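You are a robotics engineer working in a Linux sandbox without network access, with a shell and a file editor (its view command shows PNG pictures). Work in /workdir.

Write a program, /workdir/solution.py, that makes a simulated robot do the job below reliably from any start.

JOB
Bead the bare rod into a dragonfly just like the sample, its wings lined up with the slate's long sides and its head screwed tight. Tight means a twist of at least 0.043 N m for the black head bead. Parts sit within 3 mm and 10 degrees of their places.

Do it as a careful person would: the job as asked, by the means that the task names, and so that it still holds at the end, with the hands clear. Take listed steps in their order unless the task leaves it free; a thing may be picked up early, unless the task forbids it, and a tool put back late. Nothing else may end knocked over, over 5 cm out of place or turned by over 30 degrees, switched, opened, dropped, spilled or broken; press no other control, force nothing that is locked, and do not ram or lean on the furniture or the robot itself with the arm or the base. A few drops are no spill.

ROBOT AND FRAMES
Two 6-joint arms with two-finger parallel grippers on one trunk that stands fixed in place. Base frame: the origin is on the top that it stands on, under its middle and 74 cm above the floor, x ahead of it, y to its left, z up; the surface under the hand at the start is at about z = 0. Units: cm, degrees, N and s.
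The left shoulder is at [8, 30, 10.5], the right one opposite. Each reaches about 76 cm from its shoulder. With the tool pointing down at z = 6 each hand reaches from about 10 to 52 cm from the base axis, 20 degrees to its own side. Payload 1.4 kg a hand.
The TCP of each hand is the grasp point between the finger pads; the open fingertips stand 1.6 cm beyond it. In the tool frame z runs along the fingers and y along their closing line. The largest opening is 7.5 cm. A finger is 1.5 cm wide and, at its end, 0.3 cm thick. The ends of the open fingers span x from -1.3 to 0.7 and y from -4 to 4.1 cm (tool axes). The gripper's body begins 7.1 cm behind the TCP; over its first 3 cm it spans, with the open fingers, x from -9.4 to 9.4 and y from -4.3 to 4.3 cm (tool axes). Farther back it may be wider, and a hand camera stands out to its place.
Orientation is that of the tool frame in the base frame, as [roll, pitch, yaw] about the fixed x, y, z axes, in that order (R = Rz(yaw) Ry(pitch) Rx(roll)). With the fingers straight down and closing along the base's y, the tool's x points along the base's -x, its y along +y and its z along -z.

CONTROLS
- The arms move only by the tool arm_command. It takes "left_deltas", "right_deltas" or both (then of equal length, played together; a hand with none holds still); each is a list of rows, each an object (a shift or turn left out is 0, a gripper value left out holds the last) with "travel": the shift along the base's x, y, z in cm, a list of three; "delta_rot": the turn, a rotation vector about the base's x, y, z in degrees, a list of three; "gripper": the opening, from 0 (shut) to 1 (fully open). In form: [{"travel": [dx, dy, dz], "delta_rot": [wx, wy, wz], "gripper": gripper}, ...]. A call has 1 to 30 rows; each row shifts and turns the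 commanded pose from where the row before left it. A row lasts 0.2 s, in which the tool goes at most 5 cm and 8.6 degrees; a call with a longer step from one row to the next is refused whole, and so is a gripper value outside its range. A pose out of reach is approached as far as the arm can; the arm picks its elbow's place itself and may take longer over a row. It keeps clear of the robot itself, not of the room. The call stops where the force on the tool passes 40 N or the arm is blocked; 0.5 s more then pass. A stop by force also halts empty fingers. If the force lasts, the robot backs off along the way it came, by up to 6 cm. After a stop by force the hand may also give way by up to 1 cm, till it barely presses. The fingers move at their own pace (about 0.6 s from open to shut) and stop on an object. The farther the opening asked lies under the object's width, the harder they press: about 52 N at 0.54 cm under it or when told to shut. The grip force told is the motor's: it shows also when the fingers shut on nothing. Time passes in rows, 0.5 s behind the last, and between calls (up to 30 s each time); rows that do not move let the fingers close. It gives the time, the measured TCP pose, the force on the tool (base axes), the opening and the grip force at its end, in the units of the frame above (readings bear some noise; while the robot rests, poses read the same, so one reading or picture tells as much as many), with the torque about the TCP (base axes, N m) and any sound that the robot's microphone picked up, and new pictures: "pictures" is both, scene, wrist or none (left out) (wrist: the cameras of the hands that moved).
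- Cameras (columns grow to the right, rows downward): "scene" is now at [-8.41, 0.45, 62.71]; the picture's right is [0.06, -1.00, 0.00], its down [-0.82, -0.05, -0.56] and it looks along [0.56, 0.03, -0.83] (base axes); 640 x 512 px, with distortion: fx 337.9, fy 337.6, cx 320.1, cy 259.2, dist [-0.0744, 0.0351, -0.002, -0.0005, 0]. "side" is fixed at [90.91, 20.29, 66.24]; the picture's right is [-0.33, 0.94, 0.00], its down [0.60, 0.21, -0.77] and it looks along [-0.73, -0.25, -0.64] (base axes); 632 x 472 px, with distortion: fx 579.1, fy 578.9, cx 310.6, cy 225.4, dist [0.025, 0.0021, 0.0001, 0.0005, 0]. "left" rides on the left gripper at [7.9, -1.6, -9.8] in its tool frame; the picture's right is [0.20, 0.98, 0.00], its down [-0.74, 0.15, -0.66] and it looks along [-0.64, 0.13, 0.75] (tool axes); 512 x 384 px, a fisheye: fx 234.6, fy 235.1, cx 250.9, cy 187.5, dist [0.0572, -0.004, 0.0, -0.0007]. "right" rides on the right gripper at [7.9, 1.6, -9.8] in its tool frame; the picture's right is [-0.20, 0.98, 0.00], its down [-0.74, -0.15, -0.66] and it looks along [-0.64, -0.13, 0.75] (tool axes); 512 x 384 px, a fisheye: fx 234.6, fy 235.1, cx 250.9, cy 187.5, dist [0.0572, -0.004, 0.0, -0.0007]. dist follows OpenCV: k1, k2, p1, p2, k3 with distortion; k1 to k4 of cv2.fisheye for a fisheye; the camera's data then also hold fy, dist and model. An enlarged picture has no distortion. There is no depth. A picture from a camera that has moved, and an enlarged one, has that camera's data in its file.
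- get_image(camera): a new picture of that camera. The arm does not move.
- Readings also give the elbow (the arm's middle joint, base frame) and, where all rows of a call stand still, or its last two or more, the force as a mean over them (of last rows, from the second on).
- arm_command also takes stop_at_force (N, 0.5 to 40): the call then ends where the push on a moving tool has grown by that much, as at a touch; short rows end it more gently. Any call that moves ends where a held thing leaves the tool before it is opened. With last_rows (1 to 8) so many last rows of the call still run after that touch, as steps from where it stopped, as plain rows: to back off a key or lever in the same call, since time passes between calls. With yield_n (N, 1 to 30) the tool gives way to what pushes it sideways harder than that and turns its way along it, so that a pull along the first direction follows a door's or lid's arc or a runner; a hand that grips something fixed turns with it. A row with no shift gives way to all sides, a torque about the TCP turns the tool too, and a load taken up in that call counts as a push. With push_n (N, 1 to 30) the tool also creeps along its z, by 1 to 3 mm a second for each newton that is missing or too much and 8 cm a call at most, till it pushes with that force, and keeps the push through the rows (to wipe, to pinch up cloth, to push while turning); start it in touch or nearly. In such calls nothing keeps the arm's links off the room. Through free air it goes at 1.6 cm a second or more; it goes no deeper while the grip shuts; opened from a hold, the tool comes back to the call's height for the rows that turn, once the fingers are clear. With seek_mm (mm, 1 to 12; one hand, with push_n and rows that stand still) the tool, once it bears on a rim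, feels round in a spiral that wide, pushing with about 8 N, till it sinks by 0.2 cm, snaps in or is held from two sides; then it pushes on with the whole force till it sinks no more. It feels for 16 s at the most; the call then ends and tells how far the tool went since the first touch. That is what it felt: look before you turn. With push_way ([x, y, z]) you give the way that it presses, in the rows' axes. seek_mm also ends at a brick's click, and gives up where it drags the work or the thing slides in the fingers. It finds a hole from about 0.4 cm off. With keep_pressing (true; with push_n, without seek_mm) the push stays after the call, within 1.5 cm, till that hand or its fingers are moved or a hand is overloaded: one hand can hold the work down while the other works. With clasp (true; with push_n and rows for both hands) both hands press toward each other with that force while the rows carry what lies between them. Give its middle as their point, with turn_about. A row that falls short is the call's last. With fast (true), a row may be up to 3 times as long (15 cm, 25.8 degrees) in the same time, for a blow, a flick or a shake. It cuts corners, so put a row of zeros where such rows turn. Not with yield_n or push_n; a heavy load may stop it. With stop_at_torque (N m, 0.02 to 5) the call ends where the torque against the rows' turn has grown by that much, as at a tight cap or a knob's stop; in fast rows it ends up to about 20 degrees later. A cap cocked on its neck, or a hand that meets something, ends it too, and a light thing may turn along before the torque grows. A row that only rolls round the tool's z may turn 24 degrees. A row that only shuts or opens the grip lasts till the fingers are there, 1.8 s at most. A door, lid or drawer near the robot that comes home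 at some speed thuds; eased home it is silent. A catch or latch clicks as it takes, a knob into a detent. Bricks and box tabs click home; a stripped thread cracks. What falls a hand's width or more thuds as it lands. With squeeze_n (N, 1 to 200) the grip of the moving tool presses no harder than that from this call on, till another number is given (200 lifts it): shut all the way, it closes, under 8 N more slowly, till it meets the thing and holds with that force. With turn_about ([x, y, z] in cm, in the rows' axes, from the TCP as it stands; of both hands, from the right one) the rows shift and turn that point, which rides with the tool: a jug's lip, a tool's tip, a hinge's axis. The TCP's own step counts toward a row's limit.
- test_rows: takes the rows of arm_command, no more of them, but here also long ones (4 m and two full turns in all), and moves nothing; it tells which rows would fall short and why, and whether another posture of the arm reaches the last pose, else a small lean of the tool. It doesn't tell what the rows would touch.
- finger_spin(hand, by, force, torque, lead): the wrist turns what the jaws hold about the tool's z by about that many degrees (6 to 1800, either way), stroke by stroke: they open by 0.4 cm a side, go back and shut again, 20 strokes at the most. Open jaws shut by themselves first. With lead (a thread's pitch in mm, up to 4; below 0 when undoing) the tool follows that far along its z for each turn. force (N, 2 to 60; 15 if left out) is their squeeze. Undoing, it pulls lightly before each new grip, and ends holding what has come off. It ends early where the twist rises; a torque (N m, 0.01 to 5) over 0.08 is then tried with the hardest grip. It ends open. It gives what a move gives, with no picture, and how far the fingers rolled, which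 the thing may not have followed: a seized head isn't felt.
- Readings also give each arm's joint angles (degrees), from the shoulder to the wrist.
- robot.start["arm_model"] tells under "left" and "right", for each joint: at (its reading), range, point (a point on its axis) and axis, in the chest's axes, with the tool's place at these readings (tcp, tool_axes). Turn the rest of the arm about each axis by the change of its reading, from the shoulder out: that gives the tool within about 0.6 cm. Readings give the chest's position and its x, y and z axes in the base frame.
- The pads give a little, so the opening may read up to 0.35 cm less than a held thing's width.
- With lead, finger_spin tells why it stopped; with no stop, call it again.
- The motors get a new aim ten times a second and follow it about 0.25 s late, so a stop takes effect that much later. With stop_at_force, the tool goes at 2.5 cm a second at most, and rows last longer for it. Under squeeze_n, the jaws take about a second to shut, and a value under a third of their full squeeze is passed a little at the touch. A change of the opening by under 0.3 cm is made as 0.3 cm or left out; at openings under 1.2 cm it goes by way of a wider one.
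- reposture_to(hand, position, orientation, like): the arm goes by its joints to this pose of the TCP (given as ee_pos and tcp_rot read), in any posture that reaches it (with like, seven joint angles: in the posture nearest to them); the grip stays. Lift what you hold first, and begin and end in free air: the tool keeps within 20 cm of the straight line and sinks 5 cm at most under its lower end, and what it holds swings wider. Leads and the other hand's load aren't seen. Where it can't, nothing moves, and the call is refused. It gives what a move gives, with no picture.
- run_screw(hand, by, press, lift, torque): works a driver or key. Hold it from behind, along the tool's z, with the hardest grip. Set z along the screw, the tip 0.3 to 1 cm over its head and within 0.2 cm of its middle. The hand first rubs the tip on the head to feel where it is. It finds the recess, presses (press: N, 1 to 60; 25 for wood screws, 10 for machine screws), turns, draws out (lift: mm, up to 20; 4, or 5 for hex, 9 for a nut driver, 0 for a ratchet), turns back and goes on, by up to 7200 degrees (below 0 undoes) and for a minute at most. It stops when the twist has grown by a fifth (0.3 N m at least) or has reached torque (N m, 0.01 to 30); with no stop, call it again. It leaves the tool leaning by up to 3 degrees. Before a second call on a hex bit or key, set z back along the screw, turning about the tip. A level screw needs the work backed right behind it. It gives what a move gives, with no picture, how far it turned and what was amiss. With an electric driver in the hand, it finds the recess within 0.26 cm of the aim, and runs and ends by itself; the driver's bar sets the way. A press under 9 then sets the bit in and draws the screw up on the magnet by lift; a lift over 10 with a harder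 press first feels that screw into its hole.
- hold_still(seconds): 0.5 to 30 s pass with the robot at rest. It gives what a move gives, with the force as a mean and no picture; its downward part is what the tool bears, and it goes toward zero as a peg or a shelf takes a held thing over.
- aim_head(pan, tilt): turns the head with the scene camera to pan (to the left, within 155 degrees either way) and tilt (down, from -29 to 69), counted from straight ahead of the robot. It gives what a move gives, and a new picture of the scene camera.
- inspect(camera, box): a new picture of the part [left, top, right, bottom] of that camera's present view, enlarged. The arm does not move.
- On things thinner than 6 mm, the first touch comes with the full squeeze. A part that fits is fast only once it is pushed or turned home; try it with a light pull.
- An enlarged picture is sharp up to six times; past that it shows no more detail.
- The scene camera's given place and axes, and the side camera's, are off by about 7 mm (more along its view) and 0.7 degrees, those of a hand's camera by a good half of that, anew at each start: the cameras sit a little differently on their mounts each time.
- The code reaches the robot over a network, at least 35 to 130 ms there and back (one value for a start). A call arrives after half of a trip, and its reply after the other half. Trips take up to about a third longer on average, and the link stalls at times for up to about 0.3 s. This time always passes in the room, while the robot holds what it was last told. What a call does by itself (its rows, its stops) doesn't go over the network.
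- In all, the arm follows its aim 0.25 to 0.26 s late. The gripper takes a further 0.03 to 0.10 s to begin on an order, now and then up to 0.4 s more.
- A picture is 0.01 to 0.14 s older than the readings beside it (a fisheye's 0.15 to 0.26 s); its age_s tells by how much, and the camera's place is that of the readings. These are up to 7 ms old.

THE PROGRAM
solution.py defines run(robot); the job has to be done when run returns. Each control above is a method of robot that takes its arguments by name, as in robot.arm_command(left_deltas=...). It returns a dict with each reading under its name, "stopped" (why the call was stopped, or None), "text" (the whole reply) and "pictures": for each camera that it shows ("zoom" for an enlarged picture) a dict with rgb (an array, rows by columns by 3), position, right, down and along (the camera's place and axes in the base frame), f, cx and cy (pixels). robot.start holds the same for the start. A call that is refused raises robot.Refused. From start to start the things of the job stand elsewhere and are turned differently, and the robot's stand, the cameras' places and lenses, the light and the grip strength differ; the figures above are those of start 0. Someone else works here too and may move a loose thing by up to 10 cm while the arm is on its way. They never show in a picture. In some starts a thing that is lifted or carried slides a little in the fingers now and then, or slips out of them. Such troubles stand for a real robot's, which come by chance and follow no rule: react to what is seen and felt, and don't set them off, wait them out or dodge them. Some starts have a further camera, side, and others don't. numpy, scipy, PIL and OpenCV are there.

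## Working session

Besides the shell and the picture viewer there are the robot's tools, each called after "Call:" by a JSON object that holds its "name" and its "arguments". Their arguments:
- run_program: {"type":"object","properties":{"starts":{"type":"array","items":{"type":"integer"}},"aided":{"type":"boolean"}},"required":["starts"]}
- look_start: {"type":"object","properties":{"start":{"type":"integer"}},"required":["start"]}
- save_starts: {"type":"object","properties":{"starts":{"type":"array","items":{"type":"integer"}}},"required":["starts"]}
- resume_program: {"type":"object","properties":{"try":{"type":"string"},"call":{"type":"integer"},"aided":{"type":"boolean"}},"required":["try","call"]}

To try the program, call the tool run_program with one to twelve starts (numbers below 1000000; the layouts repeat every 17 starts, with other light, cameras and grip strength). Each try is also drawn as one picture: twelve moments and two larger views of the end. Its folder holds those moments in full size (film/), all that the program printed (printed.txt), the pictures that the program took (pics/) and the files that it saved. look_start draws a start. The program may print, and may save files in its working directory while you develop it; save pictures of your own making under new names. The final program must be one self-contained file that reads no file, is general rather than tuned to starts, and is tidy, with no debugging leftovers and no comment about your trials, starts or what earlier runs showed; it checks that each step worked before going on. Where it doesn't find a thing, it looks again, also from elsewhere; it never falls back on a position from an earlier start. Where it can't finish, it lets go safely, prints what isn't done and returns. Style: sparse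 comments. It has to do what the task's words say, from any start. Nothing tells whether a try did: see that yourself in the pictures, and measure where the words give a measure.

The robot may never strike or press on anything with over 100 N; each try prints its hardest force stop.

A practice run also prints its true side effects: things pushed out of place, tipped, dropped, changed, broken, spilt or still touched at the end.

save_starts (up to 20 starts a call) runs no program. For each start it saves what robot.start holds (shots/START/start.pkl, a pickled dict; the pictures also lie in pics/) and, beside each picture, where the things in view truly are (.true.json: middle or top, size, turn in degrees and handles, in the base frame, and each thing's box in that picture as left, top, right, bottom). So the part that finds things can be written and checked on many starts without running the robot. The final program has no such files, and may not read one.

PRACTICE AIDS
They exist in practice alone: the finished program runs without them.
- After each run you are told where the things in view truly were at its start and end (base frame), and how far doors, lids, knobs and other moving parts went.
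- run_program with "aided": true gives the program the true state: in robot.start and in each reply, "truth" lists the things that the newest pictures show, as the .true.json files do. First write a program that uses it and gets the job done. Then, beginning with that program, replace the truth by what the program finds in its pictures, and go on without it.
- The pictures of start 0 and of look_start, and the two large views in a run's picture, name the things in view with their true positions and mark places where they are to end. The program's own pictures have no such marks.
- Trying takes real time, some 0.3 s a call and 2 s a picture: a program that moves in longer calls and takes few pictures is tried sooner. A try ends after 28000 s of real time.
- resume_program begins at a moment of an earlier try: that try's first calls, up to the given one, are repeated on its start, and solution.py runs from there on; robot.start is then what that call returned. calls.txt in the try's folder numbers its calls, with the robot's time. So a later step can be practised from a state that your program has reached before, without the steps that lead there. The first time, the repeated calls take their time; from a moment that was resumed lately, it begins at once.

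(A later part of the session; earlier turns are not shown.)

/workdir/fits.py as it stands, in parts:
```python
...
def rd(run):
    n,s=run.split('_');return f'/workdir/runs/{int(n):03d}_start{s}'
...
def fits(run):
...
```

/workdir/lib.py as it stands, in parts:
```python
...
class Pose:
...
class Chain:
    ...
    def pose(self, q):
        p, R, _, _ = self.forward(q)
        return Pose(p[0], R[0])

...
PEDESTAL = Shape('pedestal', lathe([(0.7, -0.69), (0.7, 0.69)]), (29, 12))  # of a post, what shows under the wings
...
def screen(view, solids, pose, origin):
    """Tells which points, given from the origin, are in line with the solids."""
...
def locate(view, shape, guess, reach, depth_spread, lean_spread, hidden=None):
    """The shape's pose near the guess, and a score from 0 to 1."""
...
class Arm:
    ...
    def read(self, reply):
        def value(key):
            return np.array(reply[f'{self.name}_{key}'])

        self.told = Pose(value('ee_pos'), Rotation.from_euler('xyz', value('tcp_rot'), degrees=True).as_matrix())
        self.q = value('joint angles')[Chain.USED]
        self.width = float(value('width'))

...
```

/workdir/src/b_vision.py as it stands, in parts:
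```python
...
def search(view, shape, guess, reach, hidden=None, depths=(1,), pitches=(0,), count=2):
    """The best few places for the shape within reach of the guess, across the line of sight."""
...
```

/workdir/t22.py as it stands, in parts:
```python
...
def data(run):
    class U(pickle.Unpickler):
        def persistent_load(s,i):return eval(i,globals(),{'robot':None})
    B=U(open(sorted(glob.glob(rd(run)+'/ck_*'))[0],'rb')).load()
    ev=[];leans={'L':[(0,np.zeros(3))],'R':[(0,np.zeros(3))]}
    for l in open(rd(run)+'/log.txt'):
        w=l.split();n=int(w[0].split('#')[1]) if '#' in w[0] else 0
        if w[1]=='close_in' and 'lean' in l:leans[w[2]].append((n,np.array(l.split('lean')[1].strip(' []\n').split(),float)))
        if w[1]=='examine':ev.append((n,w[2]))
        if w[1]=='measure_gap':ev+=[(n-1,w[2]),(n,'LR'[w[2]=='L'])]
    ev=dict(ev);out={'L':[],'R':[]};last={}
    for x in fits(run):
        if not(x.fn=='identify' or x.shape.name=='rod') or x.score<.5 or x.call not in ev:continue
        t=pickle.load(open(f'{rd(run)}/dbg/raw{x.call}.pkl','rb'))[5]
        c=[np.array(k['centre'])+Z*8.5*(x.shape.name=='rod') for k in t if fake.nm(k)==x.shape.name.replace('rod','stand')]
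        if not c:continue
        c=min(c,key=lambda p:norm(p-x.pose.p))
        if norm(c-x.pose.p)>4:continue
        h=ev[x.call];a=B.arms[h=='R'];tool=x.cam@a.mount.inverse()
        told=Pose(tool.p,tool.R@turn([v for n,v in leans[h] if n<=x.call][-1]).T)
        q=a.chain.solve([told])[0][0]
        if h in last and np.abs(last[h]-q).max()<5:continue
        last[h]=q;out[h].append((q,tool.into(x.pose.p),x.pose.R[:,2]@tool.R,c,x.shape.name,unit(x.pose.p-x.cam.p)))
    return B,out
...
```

View /workdir/v/m.png

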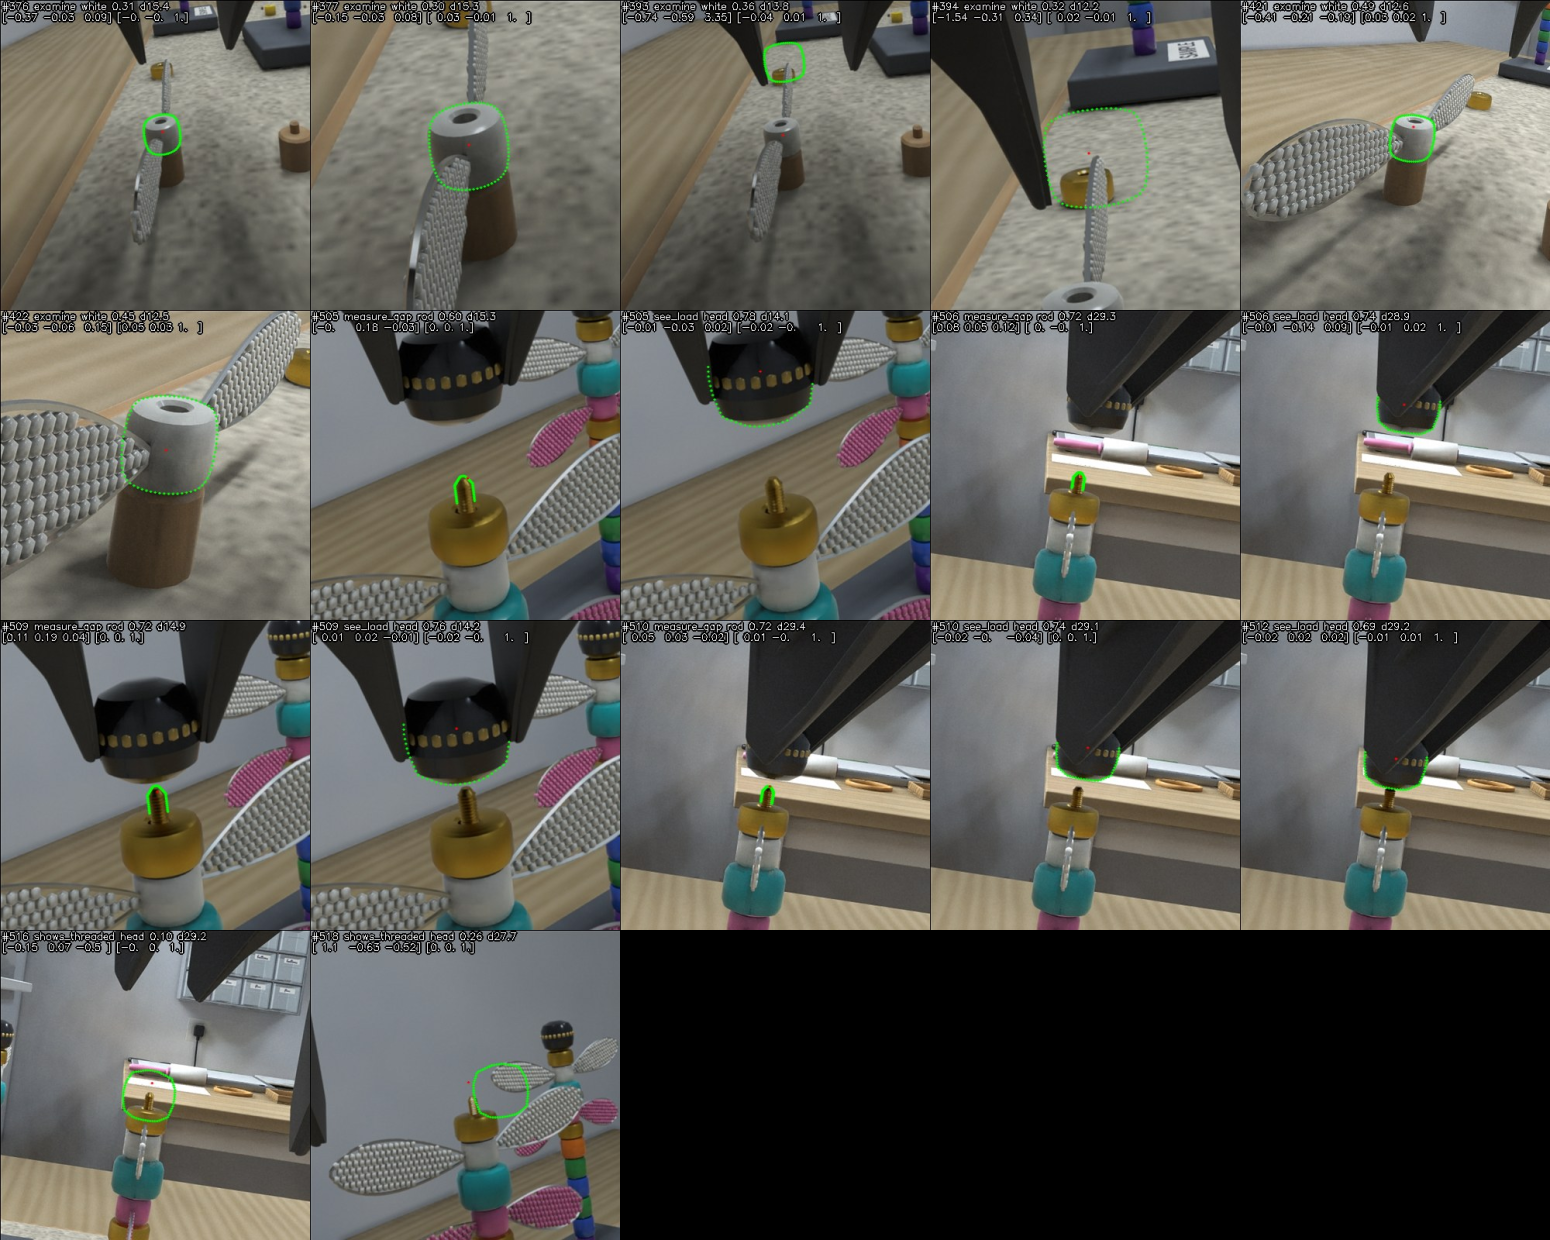

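```bash
cd /workdir && cat > an22.py <<'E'
import re,glob,numpy as np
for f in sorted(glob.glob('runs/0[23]*/moves.txt')):
    L=open(f).read().split('\n');G=open(f.replace('moves','log')).read().split('\n')
    for i,l in enumerate(L):
        if 'start_thread' in l:
            n=int(l.split('#')[1].split()[0])
            k=max(j for j,g in enumerate(G) if '#' in g and 'measure_gap' in g and int(g.split('#')[1].split()[0])<n)
            s=re.search(r'-> (\[.*?\]).*(black.*)',G[k])
            out=[f[5:16],s[1] if s else '',s[2] if s else '']
            for g in G[k+1:k+7]:
                if ' sink ' in g:out.append(' '.join(g.split()[3:7]))
                if 'shows_th' in g:
                    m=re.search(r'black.*',g);out.append(g.split()[4]+' '+(m[0][:32] if m else ''));break
            print(*out,re.search(r' f \[.*?\]',L[i-1])[0])
E
python an22.py; grep -h "examine . white" runs/0[23]*/log.txt | cut -c1-140 | tail -40; grep -n "def locate_pale_hub" -A26 src/b_vision.py; grep -n "^def locate" -A22 src/b_vision.py | head -60
```

```text
028_start35 [-0.08 -0.1   0.59] black [39.0, 4.9, 19.5] y83.0 t1 0.89 b0.00 got 0.47 0.44 b0.20 got 0.22 True black [39.1, 5.0, 18.9] y83.0 t0  f [0. 1. 1.]
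028_start39 [-0.11  0.13  0.56] black [42.4, -5.4, 19.5] y117.0 t1 0.86 b0.00 got 0.70 True black [42.5, -5.5, 18.8] y74.0 t  f [-3.  3. -4.]
028_start41 [-0.06  0.03 -0.05] black [36.2, 6.4, 19.2] y-174.0 t1 0.25 b0.00 got 0.40 True black [36.1, 6.4, 18.8] y147.0 t  f [-1.  2. -4.]
028_start43 [-0.02 -0.19  0.49] black [37.4, 5.3, 19.5] y132.0 t1 0.79 b0.00 got 0.62 True black [37.5, 5.5, 18.9] y122.0 t  f [-3. -2. -3.]
028_start44 [-0.07  0.11  0.68] black [37.3, 5.7, 19.7] y-92.0 t2 0.98 b0.00 got 0.93 True black [37.5, 5.6, 18.8] y-136.0   f [ 0. -0. -0.]
028_start45 [-0.21 -0.1   0.53] black [43.0, 4.8, 19.5] y-137.0 t1 0.83 b0.00 got 0.64 True black [43.2, 4.9, 18.9] y-144.0   f [-0. -1. -0.]
028_start48 [-0.11  0.05  0.66] black [37.3, 5.6, 19.7] y98.0 t1 0.96 b0.00 got 0.85 True black [37.5, 5.5, 18.8] y58.0 t0  f [-0.  0. -1.]
033_start51 [-0.1  -0.22  0.69] black [37.4, 5.3, 19.7] y162.0 t1 0.99 b0.00 got 0.70 True black [37.5, 5.5, 18.9] y144.0 t  f [-4. -3. -3.]
033_start53 [-0.08 -0.06  0.68] black [37.4, 5.4, 19.7] y161.0 t1 0.98 b0.00 got 0.62 0.36 b0.20 got 0.21 True black [37.5, 5.5, 18.8] y137.0 t  f [ 2.  1. -0.]
033_start54 [-0.09 -0.09  0.38] black [37.4, 5.4, 19.4] y15.0 t1 0.68 b0.00 got 0.37 False black [30.4, 9.6, 2.0] y174.0 t1  f [1. 0. 1.]
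033_start54 [-0.19 -0.02  0.57] black [37.3, 5.4, 19.6] y-79.0 t0 0.87 b0.00 got 0.74 True black [37.5, 5.4, 18.8] y-101.0   f [-4. -5. -5.]
033_start55 [ 0.03 -0.02  0.59] black [42.2, 4.4, 19.6] y-95.0 t1 0.89 b0.00 got 0.70 True black [42.2, 4.5, 18.9] y-109.0   f [-3. -2. -2.]
033_start59 [-0.03 -0.17  0.9 ] black [37.4, 5.3, 20.0] y-170.0 t1 1.20 b0.00 got 0.93 0.41 b0.20 got 0.18 True black [37.5, 5.5, 18.8] y166.0 t  f [-2. -3. -2.]
033_start64 [-0.09 -0.07  0.57] black [38.5, 4.4, 19.6] y124.0 t1 0.87 b0.00 got 0.73 True black [38.6, 4.5, 18.8] y100.0 t  f [-2. -2. -3.]
033_start67 [-0.1  -0.03  0.58] black [39.8, 6.1, 19.5] y-122.0 t1 0.88 b0.00 got 0.51 0.44 b0.20 got 0.18 True black [39.9, 6.2, 18.8] y-137.0   f [-2. -3. -4.]
155#100 examine L white[19.23 16.8   2.83]z[-0. -0.  1.]x-0s1.11 -> [18.86 16.2   2.82]z[0.04 0.01 1.  ]x-0 TRUE white [20.5, 16.0, 3.5] y0.
668#387 examine L white[22.46 15.97  2.82]z[-0. -0.  1.]x-0s1.02 -> [22.39 15.79  2.91]z[0.03 0.   1.  ]x0 TRUE white [22.2, 15.7, 3.5] y0.0
849#517 examine L white[38.49 27.16  1.67]z[-0. -0.  1.]x-22s1.39 -> [39.35 27.48  0.37]z[ 0.02 -0.03  1.  ]x-22 TRUE white [39.0, 27.5, 1.1
625#363 examine R white[20.56 16.78  2.82]z[-0. -0.  1.]x-0s1.03 -> [20.01 16.72  3.12]z[ 0.03 -0.02  1.  ]x1 TRUE white [20.5, 16.0, 3.5] y
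705#414 examine R white[20.56 16.78  2.82]z[-0. -0.  1.]x-0s1.02 -> [20.11 16.74  3.16]z[ 0.03 -0.02  1.  ]x1 TRUE white [20.5, 16.0, 3.5] y
865#505 examine L white[36.12 15.59  2.89]z[-0.  0.  1.]x46s0.54 -> [39.04 17.33  1.47]z[-0.04  0.02  1.  ]x41 TRUE white [37.2, 14.7, 1.6] 
913#536 examine L white[36.41 15.25  2.83]z[ 0. -0.  1.]x27s0.47 !! the white wings is not where it was
592#337 examine R white[ 59.33 -15.71   2.63]z[0. 0. 1.]x-0s1.04 -> [ 58.67 -15.51   3.01]z[ 0.05 -0.    1.  ]x0 TRUE white [59.5, -16.0, 3.
608#343 examine L white[21.06 16.01  2.84]z[-0. -0.  1.]x-2s1.13 -> [20.75 15.52  2.52]z[0.02 0.02 1.  ]x0 TRUE white [20.8, 16.1, 3.5] y-1.
779#457 examine R white[20.9  16.52  2.82]z[-0. -0.  1.]x-0s1.01 -> [20.34 16.54  3.2 ]z[ 0.04 -0.01  1.  ]x2 TRUE white [20.5, 16.0, 3.5] y
675#396 examine L white[19.42 16.21  2.84]z[-0. -0.  1.]x-0s0.86 -> [19.33 15.86  2.88]z[0.03 0.02 1.  ]x2 TRUE white [20.5, 16.0, 3.5] y0.0
752#450 examine L white[38.17 29.29  1.69]z[0. 0. 1.]x-21s1.45 -> [38.83 29.84  0.44]z[ 0.05 -0.02  1.  ]x-20 TRUE white [40.3, 29.4, 1.1] y
704#435 examine L white[26.2  14.86  2.79]z[-0. -0.  1.]x3s1.10 -> [25.85 14.62  2.98]z[ 0.05 -0.    1.  ]x2 TRUE white [25.9, 14.8, 3.5] y2
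657#379 examine L white[21.48 14.79  2.82]z[-0. -0.  1.]x-0s0.96 -> [21.11 14.34  2.86]z[ 0.03 -0.    1.  ]x1 TRUE white [21.7, 15.1, 3.5] y
671#396 examine L white[20.07 16.62  2.83]z[-0. -0.  1.]x0s1.02 -> [19.83 16.22  3.04]z[0.03 0.01 1.  ]x-0 TRUE white [20.5, 16.0, 3.5] y0.0
588#353 examine L white[20.33 16.47  2.83]z[-0. -0.  1.]x0s1.19 -> [20.13 16.34  2.88]z[0.05 0.02 1.  ]x1 TRUE white [20.5, 16.0, 3.5] y0.0 
1211#604 examine R white[20.89 17.43  2.82]z[-0. -0.  1.]x-0s1.08 -> [20.16 17.57  3.17]z[ 0.04 -0.02  1.  ]x2 TRUE white [20.5, 16.0, 3.5] 
644#377 examine R white[20.86 16.68  2.81]z[-0. -0.  1.]x-0s0.91 !! the white wings is not where it was
662#394 examine R white[20.85 16.73  2.81]z[-0. -0.  1.]x-0s0.93 -> [18.57 15.82  6.5 ]z[ 0.02 -0.01  1.  ]x20 TRUE white [20.5, 16.0, 3.5] 
701#422 examine L white[20.85 16.71  2.81]z[-0. -0.  1.]x-0s0.94 -> [20.41 16.44  2.77]z[0.05 0.03 1.  ]x-1 TRUE white [20.5, 16.0, 3.5] y0.
705#437 examine L white[25.41 14.46  2.8 ]z[-0. -0.  1.]x1s1.02 -> [25.08 14.29  2.94]z[0.06 0.01 1.  ]x2 TRUE white [24.8, 14.4, 3.5] y2.0 
736#404 examine L white[19.58 15.96  2.85]z[-0. -0.  1.]x-0s1.12 -> [19.28 15.62  2.83]z[0.03 0.   1.  ]x0 TRUE white [20.5, 16.0, 3.5] y0.0
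758#424 examine L white[22.03 14.76  2.82]z[-0. -0.  1.]x-2s1.00 -> [21.68 14.49  2.95]z[0.04 0.01 1.  ]x-2 TRUE white [21.7, 15.1, 3.5] y0.
743#434 examine R white[24.24 17.77  2.79]z[-0. -0.  1.]x-3s0.98 -> [23.76 17.84  3.13]z[ 0.03 -0.02  1.  ]x-2 TRUE white [23.5, 17.5, 3.5] 
375:def locate_pale_hub(view, shape, guess, hidden):
376-    """A pale hub hardly stands out from the felt, so its post leads to it where it sits on one."""
377-    foot = Pose(guess.p - Z * (shape.height + PEDESTAL.height) / 2, np.eye(3))
378-    seen, score = locate(view, PEDESTAL, foot, 0.6, 0.15, 1, screen(view, (shape, *shape.blades), guess, foot.p))
379-    if score > 0.27:
380-        return guess.shifted(seen.p - foot.p), score
381-    return locate(view, shape, guess, 0.35, 0.03, 2, hidden)
382-
383-
384-def rivals(shape):
385-    return [other for other in SHAPES.values() if other.colour == shape.colour]
386-
387-
388-def identify(view, shape, expected, reach, depth_spread, lean_spread):
389-    """The pose of a loose bead that may stand, lean or lie, and its score."""
390-    if shape is HEAD:
391-        pose = search(view, shape, expected, reach, count=1)[0]
392-        for _ in range(2):
393-            pose, belt = orient_head(view, pose)
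394-            pose, score = refine(view, shape, pose, Pose(expected.p, pose.R), depth_spread, 0.5)
395-        if view.scale_at(pose.p) > 40:
396-            pose, _ = fit_belt(view, pose, pose, depth_spread, 4)
397-        return pose, (score + 0.4 * belt) * min(1, tint(view, shape, pose) / 0.3)
398-    axes = [Z] + [heading(a) for a in range(0, 180, 30)] + [unit(heading(a) + 1.3 * Z) for a in range(0, 360, 90)]
399-    fits = []
400-    for guess in [expected] + [Pose(expected.p, axes_along(axis)) for axis in axes if angle(axis, expected.R[:, 2]) > 10]:
401-        start = search(view, shape, guess, reach, count=1)[0]
307:def locate(view, shape, guess, reach, depth_spread, lean_spread, hidden=None):
308-    """The shape's pose near the guess, and a score from 0 to 1."""
309-    span = depth_spread / norm(guess.p - view.pose.p)
310-    depths = 1 + 0.05 * np.arange(-round(span / 0.035), round(span / 0.035) + 1) if shape.name != 'rod' else (1,)
311-    pitches = np.linspace(-1.5, 1.5, 7) * np.max(lean_spread) if shape.blades and shape.whole is shape else (0,)
312-    fits = []
313-    for start in search(view, shape, guess, reach, hidden, depths, pitches):
314-        pose, score = refine(view, shape, start, guess, depth_spread, lean_spread, hidden)
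315-        score *= min(1, tint(view, shape, pose, hidden) / 0.3)
316-        if shape is HEAD and view.scale_at(pose.p) > 40:
317-            pose, dots = fit_belt(view, pose, guess, depth_spread, lean_spread)
318-            score += 0.04 * dots
319-        fits.append((pose, score))
320-    return max(fits, key=lambda fit: fit[1])
321-
322-
323-def hole_contrast(view, shape, pose):
324-    """How clear the edge of the hole is, all round, in the end that faces the camera."""
325-    eye = unit(pose.into(view.pose.p))
326-    rings = pose.out(lathe([(r, np.sign(eye[2]) * shape.height / 2) for r in np.arange(0.2, 0.38, 0.025)]))
327-    shade = np.log(sample(view.hsv[..., 2], view.pixels(rings).reshape(8, -1, 2)) + 0.05)
328-    return min(1, np.percentile(np.abs(shade[2:] - shade[:-2]).max(0), 30) / 0.2) * min(1, abs(eye[2]) / 0.35)
329-
--
375:def locate_pale_hub(view, shape, guess, hidden):
376-    """A pale hub hardly stands out from the felt, so its post leads to it where it sits on one."""
377-    foot = Pose(guess.p - Z * (shape.height + PEDESTAL.height) / 2, np.eye(3))
378-    seen, score = locate(view, PEDESTAL, foot, 0.6, 0.15, 1, screen(view, (shape, *shape.blades), guess, foot.p))
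379-    if score > 0.27:
380-        return guess.shifted(seen.p - foot.p), score
381-    return locate(view, shape, guess, 0.35, 0.03, 2, hidden)
382-
383-
384-def rivals(shape):
385-    return [other for other in SHAPES.values() if other.colour == shape.colour]
386-
387-
388-def identify(view, shape, expected, reach, depth_spread, lean_spread):
389-    """The pose of a loose bead that may stand, lean or lie, and its score."""
390-    if shape is HEAD:
391-        pose = search(view, shape, expected, reach, count=1)[0]
392-        for _ in range(2):
393-            pose, belt = orient_head(view, pose)
394-            pose, score = refine(view, shape, pose, Pose(expected.p, pose.R), depth_spread, 0.5)
395-        if view.scale_at(pose.p) > 40:
396-            pose, _ = fit_belt(view, pose, pose, depth_spread, 4)
397-        return pose, (score + 0.4 * belt) * min(1, tint(view, shape, pose) / 0.3)
```

```bash
cd /workdir && cat fits.py; cat t56.py | head -30; sed -n 1,306p src/b_vision.py
```

```text
from lib import *
import dbg,pickle,glob,functools
def rd(run):
    n,s=run.split('_');return f'/workdir/runs/{int(n):03d}_start{s}'
@functools.cache
def picmap(run):
    m={};k=0
    for l in open(rd(run)+'/calls.txt'):
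        w=l.split()
        if w and w[0].isdigit() and w[3] in('inspect','aim_head','get_image'):k+=1;m[int(w[0])]=k
    return m
def view_of(run,call,pose=None):
    j,f,c,p,R,t=pickle.load(open(f'{rd(run)}/dbg/raw{call}.pkl','rb'))
    v=View(dict(rgb=cv2.imdecode(j,1)[...,::-1],f=f[0],fy=f[1],cx=c[0],cy=c[1]),pose or Pose(p,R));v.truth=t;return v
class F: pass
def fits(run):
    f=open(rd(run)+'/fits.pkl','rb')
    while True:
        try:r=pickle.load(f)
        except EOFError:return
        x=F();x.fn,x.call,cam,n,h,g,x.args,x.hid,p,x.score,x.caller=r[:11]
        x.shape=rod_shape(h) if n=='rod' else SHAPES[n[:-1]].whole if n[-1]=='*' else SHAPES.get(n,SLATE);x.cam,x.guess,x.pose=Pose(*cam),Pose(*g),Pose(*p);x.run=run
        x.view=lambda x=x:view_of(run,x.call,x.cam)
        x.hidden=None
        if x.hid:
            a=F();a.tool=x.tool=Pose(*x.hid[:2]);a.width=x.width=x.hid[2];x.hidden=Arm.cover(a,*x.hid[3:])
        yield x
from lib import *
import pickle
D=sum((pickle.load(open(f'/tmp/id{k}.pkl','rb')) for k in(0,1)),[])
def old(S):return 1-np.median(S[4])/(np.median(S[18])+.01)
def new(S):
    L=np.log(S+.05);off=np.minimum(1,np.abs(L-np.median(L[18]))/.5);return off[[4,8]].mean()-off[18].mean()
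def new2(S):
    L=np.log(S+.05);return np.minimum(1,np.ptp(L[2:16:2],axis=0)/.5).mean()-np.minimum(1,np.ptp(L[14:20:2],axis=0)/.5).mean()
def new3(S):
    L=np.log(S+.05);return np.percentile(np.minimum(1,np.ptp(L[6:16],axis=0)/.3),30)
def new4(S):
    L=np.log(S+.05);return np.percentile(np.minimum(1,np.abs(L[10:16]-L[8:14]).max(0)/.2),30)
def clipped(S):return max(0,old(S))
for f in (old,clipped,new,new2,new3,new4):
    M=[]
    for run,call,n,tilt,yaw,H in D:
        true=turn(Z*yaw)@turn(X*tilt)@Z
        good=[abs(abs(wrap(angle(h[0],Z),180))-abs(wrap(tilt,180)))<15 and (not(run in('33_66','28_49') and tilt==90 and n=='gold') or abs(h[0]@true)>.95) for h in H]
        s=np.array([(h[1]+.4*f(h[4])*min(1,h[3]/.35))*h[2]-.08*(.3<abs(h[0][2])<.97) for h in H])
        g=np.array(good);M.append((round((s[g].max() if g.any() else 0)-(s[~g].max() if (~g).any() else 0),2),run,call,n,tilt))
    M.sort();m=np.array([x[0] for x in M]);print(f.__name__,len(m),(m<0).sum(),(m<.12).sum(),np.percentile(m,[10,25,50]),[(float(x[0]),*x[1:]) for x in M[:4]])
# ---------------------------------------------------------------- the things, and how to see them


@dataclass(eq=False)
class Shape:
    """A convex solid about its middle. Its colour is a hue with a spread, 'dark', 'pale', 'beaded' or 'cool'."""
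    name: str
    points: np.ndarray
    colour: object
    blades: tuple = ()

    def __post_init__(self):
        self.radius, self.height = self.points[:, 0].max(), np.ptp(self.points[:, 2])
        self.whole = self  # of wings, the shape whose silhouette takes in the blades as well as the hub


def lathe(profile):
    radii, heights = np.array(profile).T
    rings = np.exp(2j * np.pi * np.arange(48) / 48) * radii[:, None]
    return np.c_[rings.real.ravel(), rings.imag.ravel(), np.repeat(heights, 48)]


def block(size):
    return (np.array(list(np.ndindex(2, 2, 2))) - 0.5) * size


def barrel(name, diameter, height, colour):
    r, h = diameter / 2, height / 2
    half = [(0.975 * r, 0.45 * h), (0.91 * r, 0.81 * h), (0.84 * r, 0.94 * h), (0.72 * r, h)]
    return Shape(name, lathe([(r, 0)] + half + [(a, -b) for a, b in half]), colour)


def wing_pair(name, colour, blade_colour, spans, tops, bottoms):
    blade = np.array([(x, y, z) for edge in (tops, bottoms) for x, z in zip(spans, edge) for y in (-0.08, 0.08)])
    hub = barrel(name, 1.5, 1.2, colour)
    hub.blades = tuple(Shape('blade', blade * [side, 1, 1], colour) for side in (1, -1))
    hub.whole = Shape(name, hub.points, blade_colour, hub.blades)
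    return hub


def rod_shape(length):
    """The rod's free length, below its tip."""
    return Shape('rod', lathe([(0.2, -length), (0.2, -0.18), (0.07, 0)]), (43, 11))


SHAPES = {s.name: s for s in (
    barrel('purple', 1.3, 1.6, (284, 29)), barrel('blue', 1.5, 1.4, (227, 17)), barrel('green', 1.5, 1.4, (115, 26)),
    barrel('orange', 1.7, 1.4, (23, 9)), barrel('gold', 1.8, 1.0, (44, 9)), barrel('teal', 2.2, 1.6, (171, 24)),
    barrel('red', 1.5, 1.4, (2, 9)), barrel('yellow', 1.5, 1.4, (44, 9)),
    wing_pair('pink', (341, 19), (339, 18), (0.75, 1.8, 2.6, 3.4, 4.1, 4.75, 5.2, 5.35),
              (0.12, 0.27, 0.34, 0.31, 0.15, -0.16, -0.6, -0.9), (-0.17, -0.85, -1.3, -1.58, -1.68, -1.6, -1.38, -1.15)),
    wing_pair('white', 'pale', 'beaded', (0.75, 1.75, 2.65, 3.6, 4.5, 5.3, 5.9, 6.35, 6.55),
              (0.13, 0.66, 1.08, 1.39, 1.57, 1.58, 1.44, 1.2, 1), (-0.17, -0.32, -0.42, -0.42, -0.31, -0.07, 0.22, 0.55, 0.8)),
    Shape('head', lathe([(0.62, -1), (0.96, -0.78), (1.08, -0.3), (1.1, 0.05), (1.06, 0.4), (0.86, 0.83), (0.3, 1.02)]),
          'dark'))}
HEAD = SHAPES['head']
BELT_DOTS, BELT_RADIUS, BELT_HEIGHT = 22, 1.11, 0.05
BOARD_SIZE, SLATE_SIZE = np.array([62, 29, 1.0]), np.array([11, 8, 1.25])
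SLATE_TOP, ROD_LENGTH, THREAD_LENGTH = 2.8, 15.2, 0.6
FELT = Shape('felt', block([60.4, 27.4, 0]), 'cool')
SLATE = Shape('slate', block(SLATE_SIZE) - Z * SLATE_SIZE / 2, 'cool')
BOARD = Shape('board', block(BOARD_SIZE) - Z * BOARD_SIZE / 2, None)
PIN, POST = barrel('pin', 0.4, 0.6, None), barrel('post', 1.5, 1.9, None)
PEDESTAL = Shape('pedestal', lathe([(0.7, -0.69), (0.7, 0.69)]), (29, 12))  # of a post, what shows under the wings


def axes_along(axis):
    return turn_between(Z, axis + 1e-9 * X)


class View:
    """A picture with its camera: pose.R holds the right, down and forward axes."""

    def __init__(self, picture, pose=None):
        self.rgb = np.asarray(picture['rgb'], np.float32) / 255
        self.pose = pose or camera_pose(picture)
        self.f = np.array([picture['f'], picture.get('fy', picture['f'])])
        self.centre = np.array([picture['cx'], picture['cy']], float)
        self.model, self.dist = picture.get('model'), picture.get('dist')
        self.size = np.array(self.rgb.shape[1::-1])
        smooth = cv2.GaussianBlur(self.rgb, (0, 0), 0.9)
        self.hsv = cv2.cvtColor(smooth, cv2.COLOR_RGB2HSV)
        self.lab = cv2.cvtColor(smooth, cv2.COLOR_RGB2Lab) * np.float32([0.7, 1, 1])
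        self.likenesses = {}

    def pixels(self, points):
        local = self.pose.into(points)
        flat, k = local[..., :2] / np.maximum(local[..., 2:], 1e-3), self.dist
        r = norm(flat, axis=-1, keepdims=True) + 1e-9
        if self.model == 'fisheye':
            a = np.arctan(r)
            flat = flat / r * a * np.polyval([*k[::-1], 1], a * a)
        elif self.model:
            flat = flat * np.polyval([k[4], k[1], k[0], 1], np.minimum(r * r, 2))
        return flat * self.f + self.centre

    def on_level(self, pixels, z):
        """Where the rays through pixels of an enlarged picture reach the height z."""
        flat = (np.asarray(pixels) - self.centre) / self.f
        rays = flat @ self.pose.R.T[:2] + self.pose.R[:, 2]
        return self.pose.p + rays * (z - self.pose.p[2]) / rays[..., 2:]

    def around(self, point, reach):
        """The part of an enlarged picture within reach of a point."""
        half = reach * self.scale_at(point)
        low = np.clip(self.pixels(point) - half, 0, self.size - 8).astype(int)
        cx, cy = self.centre - low
        rgb = self.rgb[low[1]:low[1] + int(2 * half), low[0]:low[0] + int(2 * half)]
        return View({'rgb': rgb * 255, 'f': self.f[0], 'cx': cx, 'cy': cy}, self.pose)

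    def scale_at(self, point):
        return self.f[0] / max(5, self.pose.into(point)[2])

    def likeness(self, shape):
        """How well each pixel fits the shape's colour, from 0 to 1."""
        if shape.colour not in self.likenesses:
            hue, saturation, value = self.hsv.transpose(2, 0, 1)
            if shape.colour == 'dark':
                fit = np.clip(1.4 - value / 0.45, 0, 1) * np.clip(1.5 - saturation * value / 0.12, 0, 1)
            elif shape.colour == 'pale':
                fit = np.clip(1.2 - saturation / 0.4, 0, 1) * np.clip(value / 0.15 - 1, 0, 1)
            elif shape.colour == 'beaded':
                disc, shade = cv2.getStructuringElement(cv2.MORPH_ELLIPSE, (11, 11)), np.log(value + 0.1)
                grain = cv2.morphologyEx(shade, cv2.MORPH_CLOSE, disc) - cv2.morphologyEx(shade, cv2.MORPH_OPEN, disc)
                fit = np.clip(cv2.morphologyEx(grain, cv2.MORPH_CLOSE, disc) / 0.3, 0, 1) * np.clip(2 - saturation / 0.2, 0, 1)
            elif shape.colour == 'cool':
                fit = cv2.blur(np.log((self.rgb[..., 2] + 0.05) / (self.rgb[..., 0] + 0.05)), (3, 3))
            else:
                fit = saturation * np.exp(-0.5 * np.square((wrap(hue - shape.colour[0]) / shape.colour[1]) ** 2))
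                fit *= np.clip(saturation * value / 0.03 - 0.4, 0, 1)
            self.likenesses[shape.colour] = fit.astype(np.float32)
        return self.likenesses[shape.colour]


def camera_pose(picture):
    axes = np.array([picture[k] for k in ('right', 'down', 'along')]).T
    return Pose(np.array(picture['position'], float), turn(turn_of(axes)))


def sample(image, pixels):
    pixels = np.asarray(pixels, np.float32)
    return cv2.remap(image, pixels[..., 0], pixels[..., 1], cv2.INTER_LINEAR, borderMode=cv2.BORDER_REPLICATE)


def rim(view, solid, pose, count):
    """Points on a convex solid's silhouette, with their outward normals in the picture."""
    points = pose.out(solid.points)
    pixels = view.pixels(points)
    hull = cv2.convexHull(pixels.astype(np.float32), returnPoints=False)[:, 0]
    hull = np.r_[hull, hull[0]]
    sides = np.diff(pixels[hull], axis=0)
    lengths = norm(sides, axis=1)
    if solid.name == 'rod':
        low = solid.points[hull, 2] < -0.3
        lengths = lengths * np.where(low[1:] & low[:-1], 0, np.where(low[1:] | low[:-1], 1, 1 + 1.5 * solid.height))
    ends = np.r_[0, np.cumsum(lengths + 1e-9)]
    where = np.interp((np.arange(count) + 0.5) / count * ends[-1], ends, np.arange(len(hull)))
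    i, share = where.astype(int), where[:, None] % 1
    return points[hull[i]] * (1 - share) + points[hull[i + 1]] * share, unit(sides[i, ::-1] * [1, -1])


def outline(view, shape, pose, hidden=None, count=72):
    """The part of the shape's silhouette that is in sight."""
    rims = [rim(view, solid, pose, count) for solid in (shape, *shape.blades * (shape.whole is shape))]
    spots, normals = map(np.vstack, zip(*rims))
    pixels = view.pixels(spots)
    seen = np.all((pixels > 2) & (pixels < view.size - 3), axis=1)
    if len(rims) > 1:
        beyond = pixels @ normals.T - np.sum(pixels * normals, 1)
        seen &= beyond.reshape(len(spots), len(rims), count).max(2).min(1) > -0.5
    if hidden:
        seen &= ~hidden(spots - pose.p)
    return (spots[seen], normals[seen]) if seen.sum() > 12 else (spots, normals)


def screen(view, solids, pose, origin):
    """Tells which points, given from the origin, are in line with the solids."""
    rims = [rim(view, solid, pose, 48) for solid in solids]

    def hidden(offsets):
        pixels = view.pixels(origin + offsets)
        beyond = [(pixels @ normals.T - np.sum(view.pixels(spots) * normals, 1)).max(1) for spots, normals in rims]
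        return np.min(beyond, 0) < 0.08 * view.scale_at(pose.p)

    return hidden


def strength(gradient):
    return gradient / (gradient + 1.5)


def search(view, shape, guess, reach, hidden=None, depths=(1,), pitches=(0,), count=2):
    """The best few places for the shape within reach of the guess, across the line of sight."""
    shrink = min(1, 22 / view.scale_at(guess.p) * (2 if shape.name == 'rod' else 1))
    lab, colour = (cv2.resize(a, None, fx=shrink, fy=shrink, interpolation=cv2.INTER_AREA)
                   for a in (view.lab, view.likeness(shape)))
    lab = cv2.GaussianBlur(lab, (0, 0), 0.7)
    gx, gy = cv2.Sobel(lab, -1, 1, 0) / 8, cv2.Sobel(lab, -1, 0, 1) / 8
    slopes = [norm(gx * float(np.cos(a)) + gy * float(np.sin(a)), axis=2) for a in np.arange(8) * np.pi / 8]
    edges = [strength(np.maximum(slopes[k] - slopes[k - 4], 0)) for k in range(8)]
    half = int(reach * view.scale_at(guess.p) * shrink) + 2
    grid = np.dstack(np.meshgrid(*[np.arange(-half, half + 1, dtype=np.float32)] * 2))

    def window(image, pixel):
        shift = np.float32([[1, 0, pixel[0] - half], [0, 1, pixel[1] - half]])
        return cv2.warpAffine(image, shift, grid.shape[:2], flags=cv2.INTER_LINEAR | cv2.WARP_INVERSE_MAP)

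    poses = [Pose(view.pose.p + (guess.p - view.pose.p) * depth, guess.R @ turn(Y * pitch))
             for depth in depths for pitch in pitches]
    scores = []
    for pose in poses:
        spots, normals = outline(view, shape, pose, hidden, 48)
        pixels = (view.pixels(spots) + 0.5) * shrink - 0.5
        total = sum(window(edges[round(bearing(n) / 22.5) % 8], p) + window(colour, p - 2 * n)
                    - 0.7 * window(colour, p + 2 * n) for p, n in zip(pixels, normals))
        scores.append(total / len(spots) - 0.12 * (norm(grid, axis=2) / half) ** 2)
    scores, found = np.array(scores), []
    for _ in range(count):
        k, row, column = np.unravel_index(scores.argmax(), scores.shape)
        offset = grid[row, column]
        found.append(poses[k].shifted(view.pose.R[:, :2] @ offset / shrink / view.scale_at(poses[k].p)))
        scores[:, norm(grid - offset, axis=2) < 5] = -9
    return found


def find_edges(view, shape, pixels, normals, span):
    """For each silhouette pixel: how far out the likeliest edge lies, and how clear it is."""
    steps = np.arange(-span - 3, span + 3.1, 0.5)
    line = pixels[:, None] + normals[:, None] * steps[:, None]
    side = normals[:, None, ::-1] * [1.5, -1.5]
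    lab, colour = (sum(sample(a, line + k * side) for k in (-1, 0, 1)) / 3 for a in (view.lab, view.likeness(shape)))
    slope = norm(lab[:, 7:-5] - lab[:, 5:-7], axis=2)
    fall = colour[:, :-12] - colour[:, 12:]
    gate = np.clip(0.6 + 2 * fall, 0.1, 1) if shape.colour in ('dark', 'pale', 'beaded') else np.clip(0.12 + 3 * fall, 0.02, 1)
    steps = steps[6:-6]
    best = (np.sqrt(slope) * gate * np.exp(-0.4 * (steps / span) ** 2)).argmax(1)
    rows = np.arange(len(best))
    return steps[best], strength(slope[rows, best]) * gate[rows, best] * (np.abs(steps[best]) < span)


def refine(view, shape, start, prior, depth_spread, lean_spread, hidden=None, slack=0.06):
    """Fits the silhouette to the picture's edges. Gives the pose and the share of it that they confirm."""
    sight = unit(prior.p - view.pose.p)
    pull = np.zeros((4, 6))
    pull[0, :3], pull[1:, 3:] = sight / depth_spread, (prior.R / np.radians(lean_spread)).T
    pose, rough = start, max(2.0, round(slack * view.scale_at(start.p)))
    for span in (1.5 * rough, rough, rough, 3, 2.5, 2.5):
        spots, normals = outline(view, shape, pose, hidden)
        pixels = view.pixels(spots)
        gaps, clarity = find_edges(view, shape, pixels, normals, span)
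        by_shift = np.stack([np.sum((view.pixels(spots + 0.01 * e) - pixels) * normals, 1) for e in (X, Y, Z)], 1) * 100
        J = np.hstack([by_shift, np.cross(spots - pose.p, by_shift)])
        astray = pull @ np.r_[prior.p - pose.p, np.radians(turn_of(prior.R @ pose.R.T))]
        step = np.zeros(6)
        for width in (span, span / 2, span / 3):
            weight = 0.6 * np.sqrt(clarity) / (1 + ((gaps - J @ step) / width) ** 2)
            step = np.linalg.lstsq(np.vstack([J * weight[:, None], pull]), np.r_[gaps * weight, astray], rcond=None)[0]
        pose = Pose(pose.p + step[:3], turn(np.degrees(step[3:])) @ pose.R)
    return pose, np.mean(clarity * np.exp(-((gaps - J @ step) / 1.6) ** 2))


def tint(view, shape, pose, hidden=None):
    """The mean colour likeness inside the silhouette."""
    spots, normals = outline(view, shape, pose, hidden)
    inward = normals[:, None] * np.array([[0.2], [0.4], [0.6]]) * min(shape.radius, 0.6) * view.scale_at(pose.p)
    return float(sample(view.likeness(shape), view.pixels(spots)[:, None] - inward).mean())


def on_belt(angles, heights=0):
    ring = BELT_RADIUS * np.exp(1j * np.radians(angles))
    return np.stack(np.broadcast_arrays(ring.real, ring.imag, BELT_HEIGHT + heights), -1)


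def fit_belt(view, start, prior, depth_spread, lean_spread):
    """The head's pose from its belt of gold dots, with a dot on its x axis, and the number of dots that fit."""
    pitch, pose, sight = 360 / BELT_DOTS, start, unit(start.p - view.pose.p)
    for _ in range(2):
        angles = bearing(pose.into(view.pose.p)) + np.arange(-68, 68.1, 0.5)
        heights = np.arange(-0.45, 0.45, 0.01)
        pixels = view.pixels(pose.out(on_belt(angles, heights[:, None])))
        strip = sample(view.lab[..., 2], pixels)
        peaks = cv2.GaussianBlur(strip, (0, 0), 6, sigmaY=8) - cv2.GaussianBlur(strip, (0, 0), 16, sigmaY=8)
        tops = (peaks == cv2.dilate(peaks, np.ones((181, 41)))) & (peaks > max(0.5, 0.25 * peaks.max()))
        tops[:, :18] = tops[:, -18:] = False
        rows, columns = np.nonzero(tops)
        if len(rows) < 4:
            return start, 0
        beat = np.exp(2j * np.pi * angles[columns] / pitch - ((angles[columns] - angles.mean()) / 30) ** 2)
        phase = np.angle(beat.sum()) / 2 / np.pi * pitch
        dots = on_belt(np.round((angles[columns] - phase) / pitch) * pitch)
        base, scale = pose @ Pose(0 * Z, turn(Z * phase)), view.scale_at(pose.p)

        def moved(x):
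            return Pose(base.p + x[:3], turn(x[3:]) @ base.R)

        def misfit(x):
            trial = moved(x)
            return np.r_[(view.pixels(trial.out(dots)) - pixels[rows, columns]).ravel() / scale / 0.012,
                         np.cross(trial.p - start.p, sight) / 0.04, (trial.p - prior.p) @ sight / depth_spread,
                         np.cross(trial.R[:, 2], prior.R[:, 2]) / np.radians(lean_spread)]

        fit = least_squares(misfit, np.zeros(6), loss='cauchy', f_scale=2, x_scale=[1, 1, 1, 50, 50, 50])
        pose, count = moved(fit.x), int(np.sum(norm(fit.fun[:2 * len(dots)].reshape(-1, 2), axis=1) < 3))
    return (pose, count) if count >= 4 else (start, 0)
```

```bash
cd /workdir && cat > t59.py <<'E'
from fits import *
import os
np.set_printoptions(precision=2,suppress=True)
for d in sorted(glob.glob('runs/0[23]*/fits.pkl')):
    run=d.split('/')[1].replace('_start','_').lstrip('0')
    try:F_=[x for x in fits(run) if x.caller=='examine' and x.shape.name=='white']
    except Exception as e:continue
    for x in F_:
        if not os.path.exists(f'{rd(run)}/dbg/raw{x.call}.pkl'):continue
        v=x.view();sh=x.shape;g=x.guess
        foot=Pose(g.p-Z*(sh.height+PEDESTAL.height)/2,np.eye(3))
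        seen,score=locate(v,PEDESTAL,foot,x.args[0],x.args[1],2,screen(v,(sh,*sh.blades),g,foot.p))
        w,ws=locate(v,sh.whole,g,x.args[0],x.args[1],3) if x.args[0]>1 else (g,0)
        print(run,x.call,x.args[0],'hub',x.pose.p-g.p,round(x.score,2),'post',seen.p-foot.p,round(score,2),'whole',w.p-g.p,round(ws,2))
E
python t59.py
```

```text
21_9 99 3 hub [-0.33 -0.61 -0.03] 0.47 post [-0.38  1.71  0.85] 0.66 whole [ 0.83 -0.36 -0.87] 0.31
21_9 100 0.5 hub [-0.05  0.01  0.02] 0.43 post [ 0.36  0.05 -0.35] 0.56 whole [0. 0. 0.] 0
28_35 386 3 hub [-0.07 -0.15  0.03] 0.55 post [ 0.44  0.12 -0.47] 0.54 whole [ 0.04 -0.1  -0.05] 0.47
28_35 387 0.5 hub [-0.01 -0.03  0.06] 0.51 post [ 0.41  0.17 -0.33] 0.43 whole [0. 0. 0.] 0
28_35 516 3 hub [ 0.94  0.29 -1.36] 0.52 post [1.37 0.65 1.66] 0.37 whole [ 1.44  0.18 -1.63] 0.5
28_35 517 0.5 hub [-0.08  0.03  0.05] 0.52 post [ 0.06 -0.04  0.08] 0.02 whole [0. 0. 0.] 0
28_37 362 3 hub [-0.52 -0.03  0.27] 0.47 post [-0.08  0.04 -0.01] 0.66 whole [ 0.53  0.17 -0.31] 0.52
28_37 363 0.5 hub [-0.03 -0.03  0.02] 0.41 post [ 0.14  0.03 -0.08] 0.57 whole [0. 0. 0.] 0
28_37 413 3 hub [-0.5  -0.08  0.3 ] 0.45 post [-0.05 -0.    0.02] 0.66 whole [-0.03  0.    0.07] 0.53
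28_37 414 0.5 hub [0.06 0.04 0.03] 0.45 post [ 0.14  0.09 -0.01] 0.56 whole [0. 0. 0.] 0
28_37 504 3 hub [ 1.93  0.89 -0.27] 0.45 post [-2.75  1.45  0.65] 0.37 whole [ 0.93  0.44 -2.1 ] 0.29
28_37 505 0.5 hub [ 0.99  0.84 -1.14] 0.37 post [ 0.31 -0.    0.21] 0.03 whole [0. 0. 0.] 0
28_37 535 3 hub [ 0.61 -0.85 -1.96] 0.31 post [ 0.23 -1.07 -0.28] 0.05 whole [ 1.7   0.49 -1.2 ] 0.32
28_37 536 0.5 hub [-0.18 -0.03  0.38] 0.26 post [ 0.3  -0.16  0.32] 0.03 whole [0. 0. 0.] 0
28_39 336 3 hub [-0.56  0.2   0.33] 0.49 post [-0.09  0.17  0.05] 0.39 whole [-0.58  0.2   0.35] 0.5
28_39 337 0.5 hub [-0.1   0.    0.05] 0.47 post [ 0.32 -0.01 -0.18] 0.36 whole [0. 0. 0.] 0
28_41 342 3 hub [-0.36 -0.47 -0.38] 0.52 post [-0.03 -0.37 -0.59] 0.66 whole [ 0.6  -0.19 -0.66] 0.31
28_41 343 0.5 hub [ 0.06 -0.02  0.06] 0.5 post [ 0.31  0.05 -0.1 ] 0.58 whole [0. 0. 0.] 0
28_43 456 3 hub [-0.44  0.1   0.33] 0.43 post [-0.02  0.18  0.04] 0.61 whole [ 0.52  0.25 -0.08] 0.47
28_43 457 0.5 hub [-0.13 -0.08  0.05] 0.4 post [ 0.04 -0.02 -0.04] 0.5 whole [0. 0. 0.] 0
28_44 395 3 hub [-0.09 -0.36  0.03] 0.53 post [ 0.35 -0.18 -0.21] 0.66 whole [ 0.44 -0.12 -0.17] 0.46
28_44 396 0.5 hub [-0.    0.01  0.01] 0.5 post [ 0.32  0.14 -0.17] 0.54 whole [0. 0. 0.] 0
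28_44 449 3 hub [ 0.6   0.55 -1.2 ] 0.64 post [1.19 0.77 1.72] 0.3 whole [ 0.76  0.56 -1.3 ] 0.56
28_44 450 0.5 hub [ 0.07  0.   -0.04] 0.63 post [-0.06 -0.39 -0.09] 0.03 whole [0. 0. 0.] 0
28_45 434 3 hub [-0.3  -0.25  0.14] 0.53 post [ 0.27 -0.25 -0.33] 0.6 whole [-0.38 -0.24  0.2 ] 0.55
28_45 435 0.5 hub [-0.05  0.01  0.04] 0.51 post [ 0.42  0.   -0.33] 0.48 whole [0. 0. 0.] 0
28_47 378 3 hub [-0.39 -0.43 -0.02] 0.52 post [ 0.18 -0.21 -0.51] 0.49 whole [ 0.14 -0.2  -0.37] 0.36
28_47 379 0.5 hub [ 0.02 -0.01  0.06] 0.48 post [ 0.4   0.13 -0.26] 0.38 whole [0. 0. 0.] 0
28_48 395 3 hub [-0.22 -0.41  0.19] 0.52 post [ 0.24 -0.19 -0.36] 0.49 whole [-0.19 -0.38  0.15] 0.36
28_48 396 0.5 hub [-0.02  0.    0.02] 0.49 post [ 0.4   0.19 -0.46] 0.4 whole [0. 0. 0.] 0
33_51 352 3 hub [-0.19 -0.12  0.02] 0.5 post [ 0.28  0.11 -0.28] 0.52 whole [-0.1  -0.06 -0.01] 0.46
33_51 353 0.5 hub [-0.01 -0.01  0.03] 0.45 post [ 0.35  0.16 -0.19] 0.36 whole [0. 0. 0.] 0
33_53 603 3 hub [-0.69  0.15  0.33] 0.39 post [-0.15  0.29 -0.07] 0.68 whole [-0.47  0.21  0.22] 0.44
33_53 604 0.5 hub [-0.04 -0.01  0.02] 0.37 post [ 0.12  0.07 -0.09] 0.58 whole [0. 0. 0.] 0
33_54 376 3 hub [-0.37 -0.03  0.09] 0.31 post [-0.09  0.02 -0.12] 0.69 whole [-0.27 -0.01  0.05] 0.48
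33_54 377 0.5 hub [-0.15 -0.03  0.08] 0.3 post [ 0.03  0.02 -0.03] 0.62 whole [0. 0. 0.] 0
33_54 393 3 hub [-0.74 -0.59  3.35] 0.36 post [-0.14  0.02 -0.07] 0.67 whole [ 0.52  0.11 -0.24] 0.46
33_54 394 0.5 hub [-1.54 -0.31  0.34] 0.32 post [-0.08  0.61 -0.05] 0.0 whole [0. 0. 0.] 0
33_54 421 3 hub [-0.41 -0.21 -0.19] 0.49 post [-0.15 -0.07 -0.38] 0.71 whole [-0.57 -0.28 -0.14] 0.46
33_54 422 0.5 hub [-0.03 -0.06  0.15] 0.45 post [0.14 0.03 0.03] 0.61 whole [0. 0. 0.] 0
33_55 436 3 hub [-0.33 -0.14 -0.01] 0.52 post [ 0.02 -0.07 -0.34] 0.59 whole [-0.27 -0.12 -0.06] 0.48
33_55 437 0.5 hub [-0.   -0.03  0.16] 0.48 post [ 0.33  0.03 -0.14] 0.47 whole [0. 0. 0.] 0
33_59 403 3 hub [-0.32 -0.38 -0.03] 0.51 post [ 0.14 -0.19 -0.37] 0.56 whole [-0.05 -0.25 -0.18] 0.43
33_59 404 0.5 hub [0.02 0.04 0.01] 0.47 post [ 0.24  0.16 -0.17] 0.44 whole [0. 0. 0.] 0
33_64 423 3 hub [-0.29 -0.44  0.17] 0.44 post [ 0.11 -0.3  -0.12] 0.54 whole [ 0.11 -0.31  0.02] 0.35
33_64 424 0.5 hub [-0.06  0.17 -0.03] 0.43 post [ 0.2   0.28 -0.22] 0.46 whole [0. 0. 0.] 0
33_67 433 3 hub [-0.47  0.06  0.33] 0.41 post [-0.02  0.15  0.03] 0.58 whole [-0.19  0.11  0.22] 0.39
33_67 434 0.5 hub [-0.01  0.    0.01] 0.39 post [ 0.1   0.05 -0.06] 0.49 whole [0. 0. 0.] 0
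```

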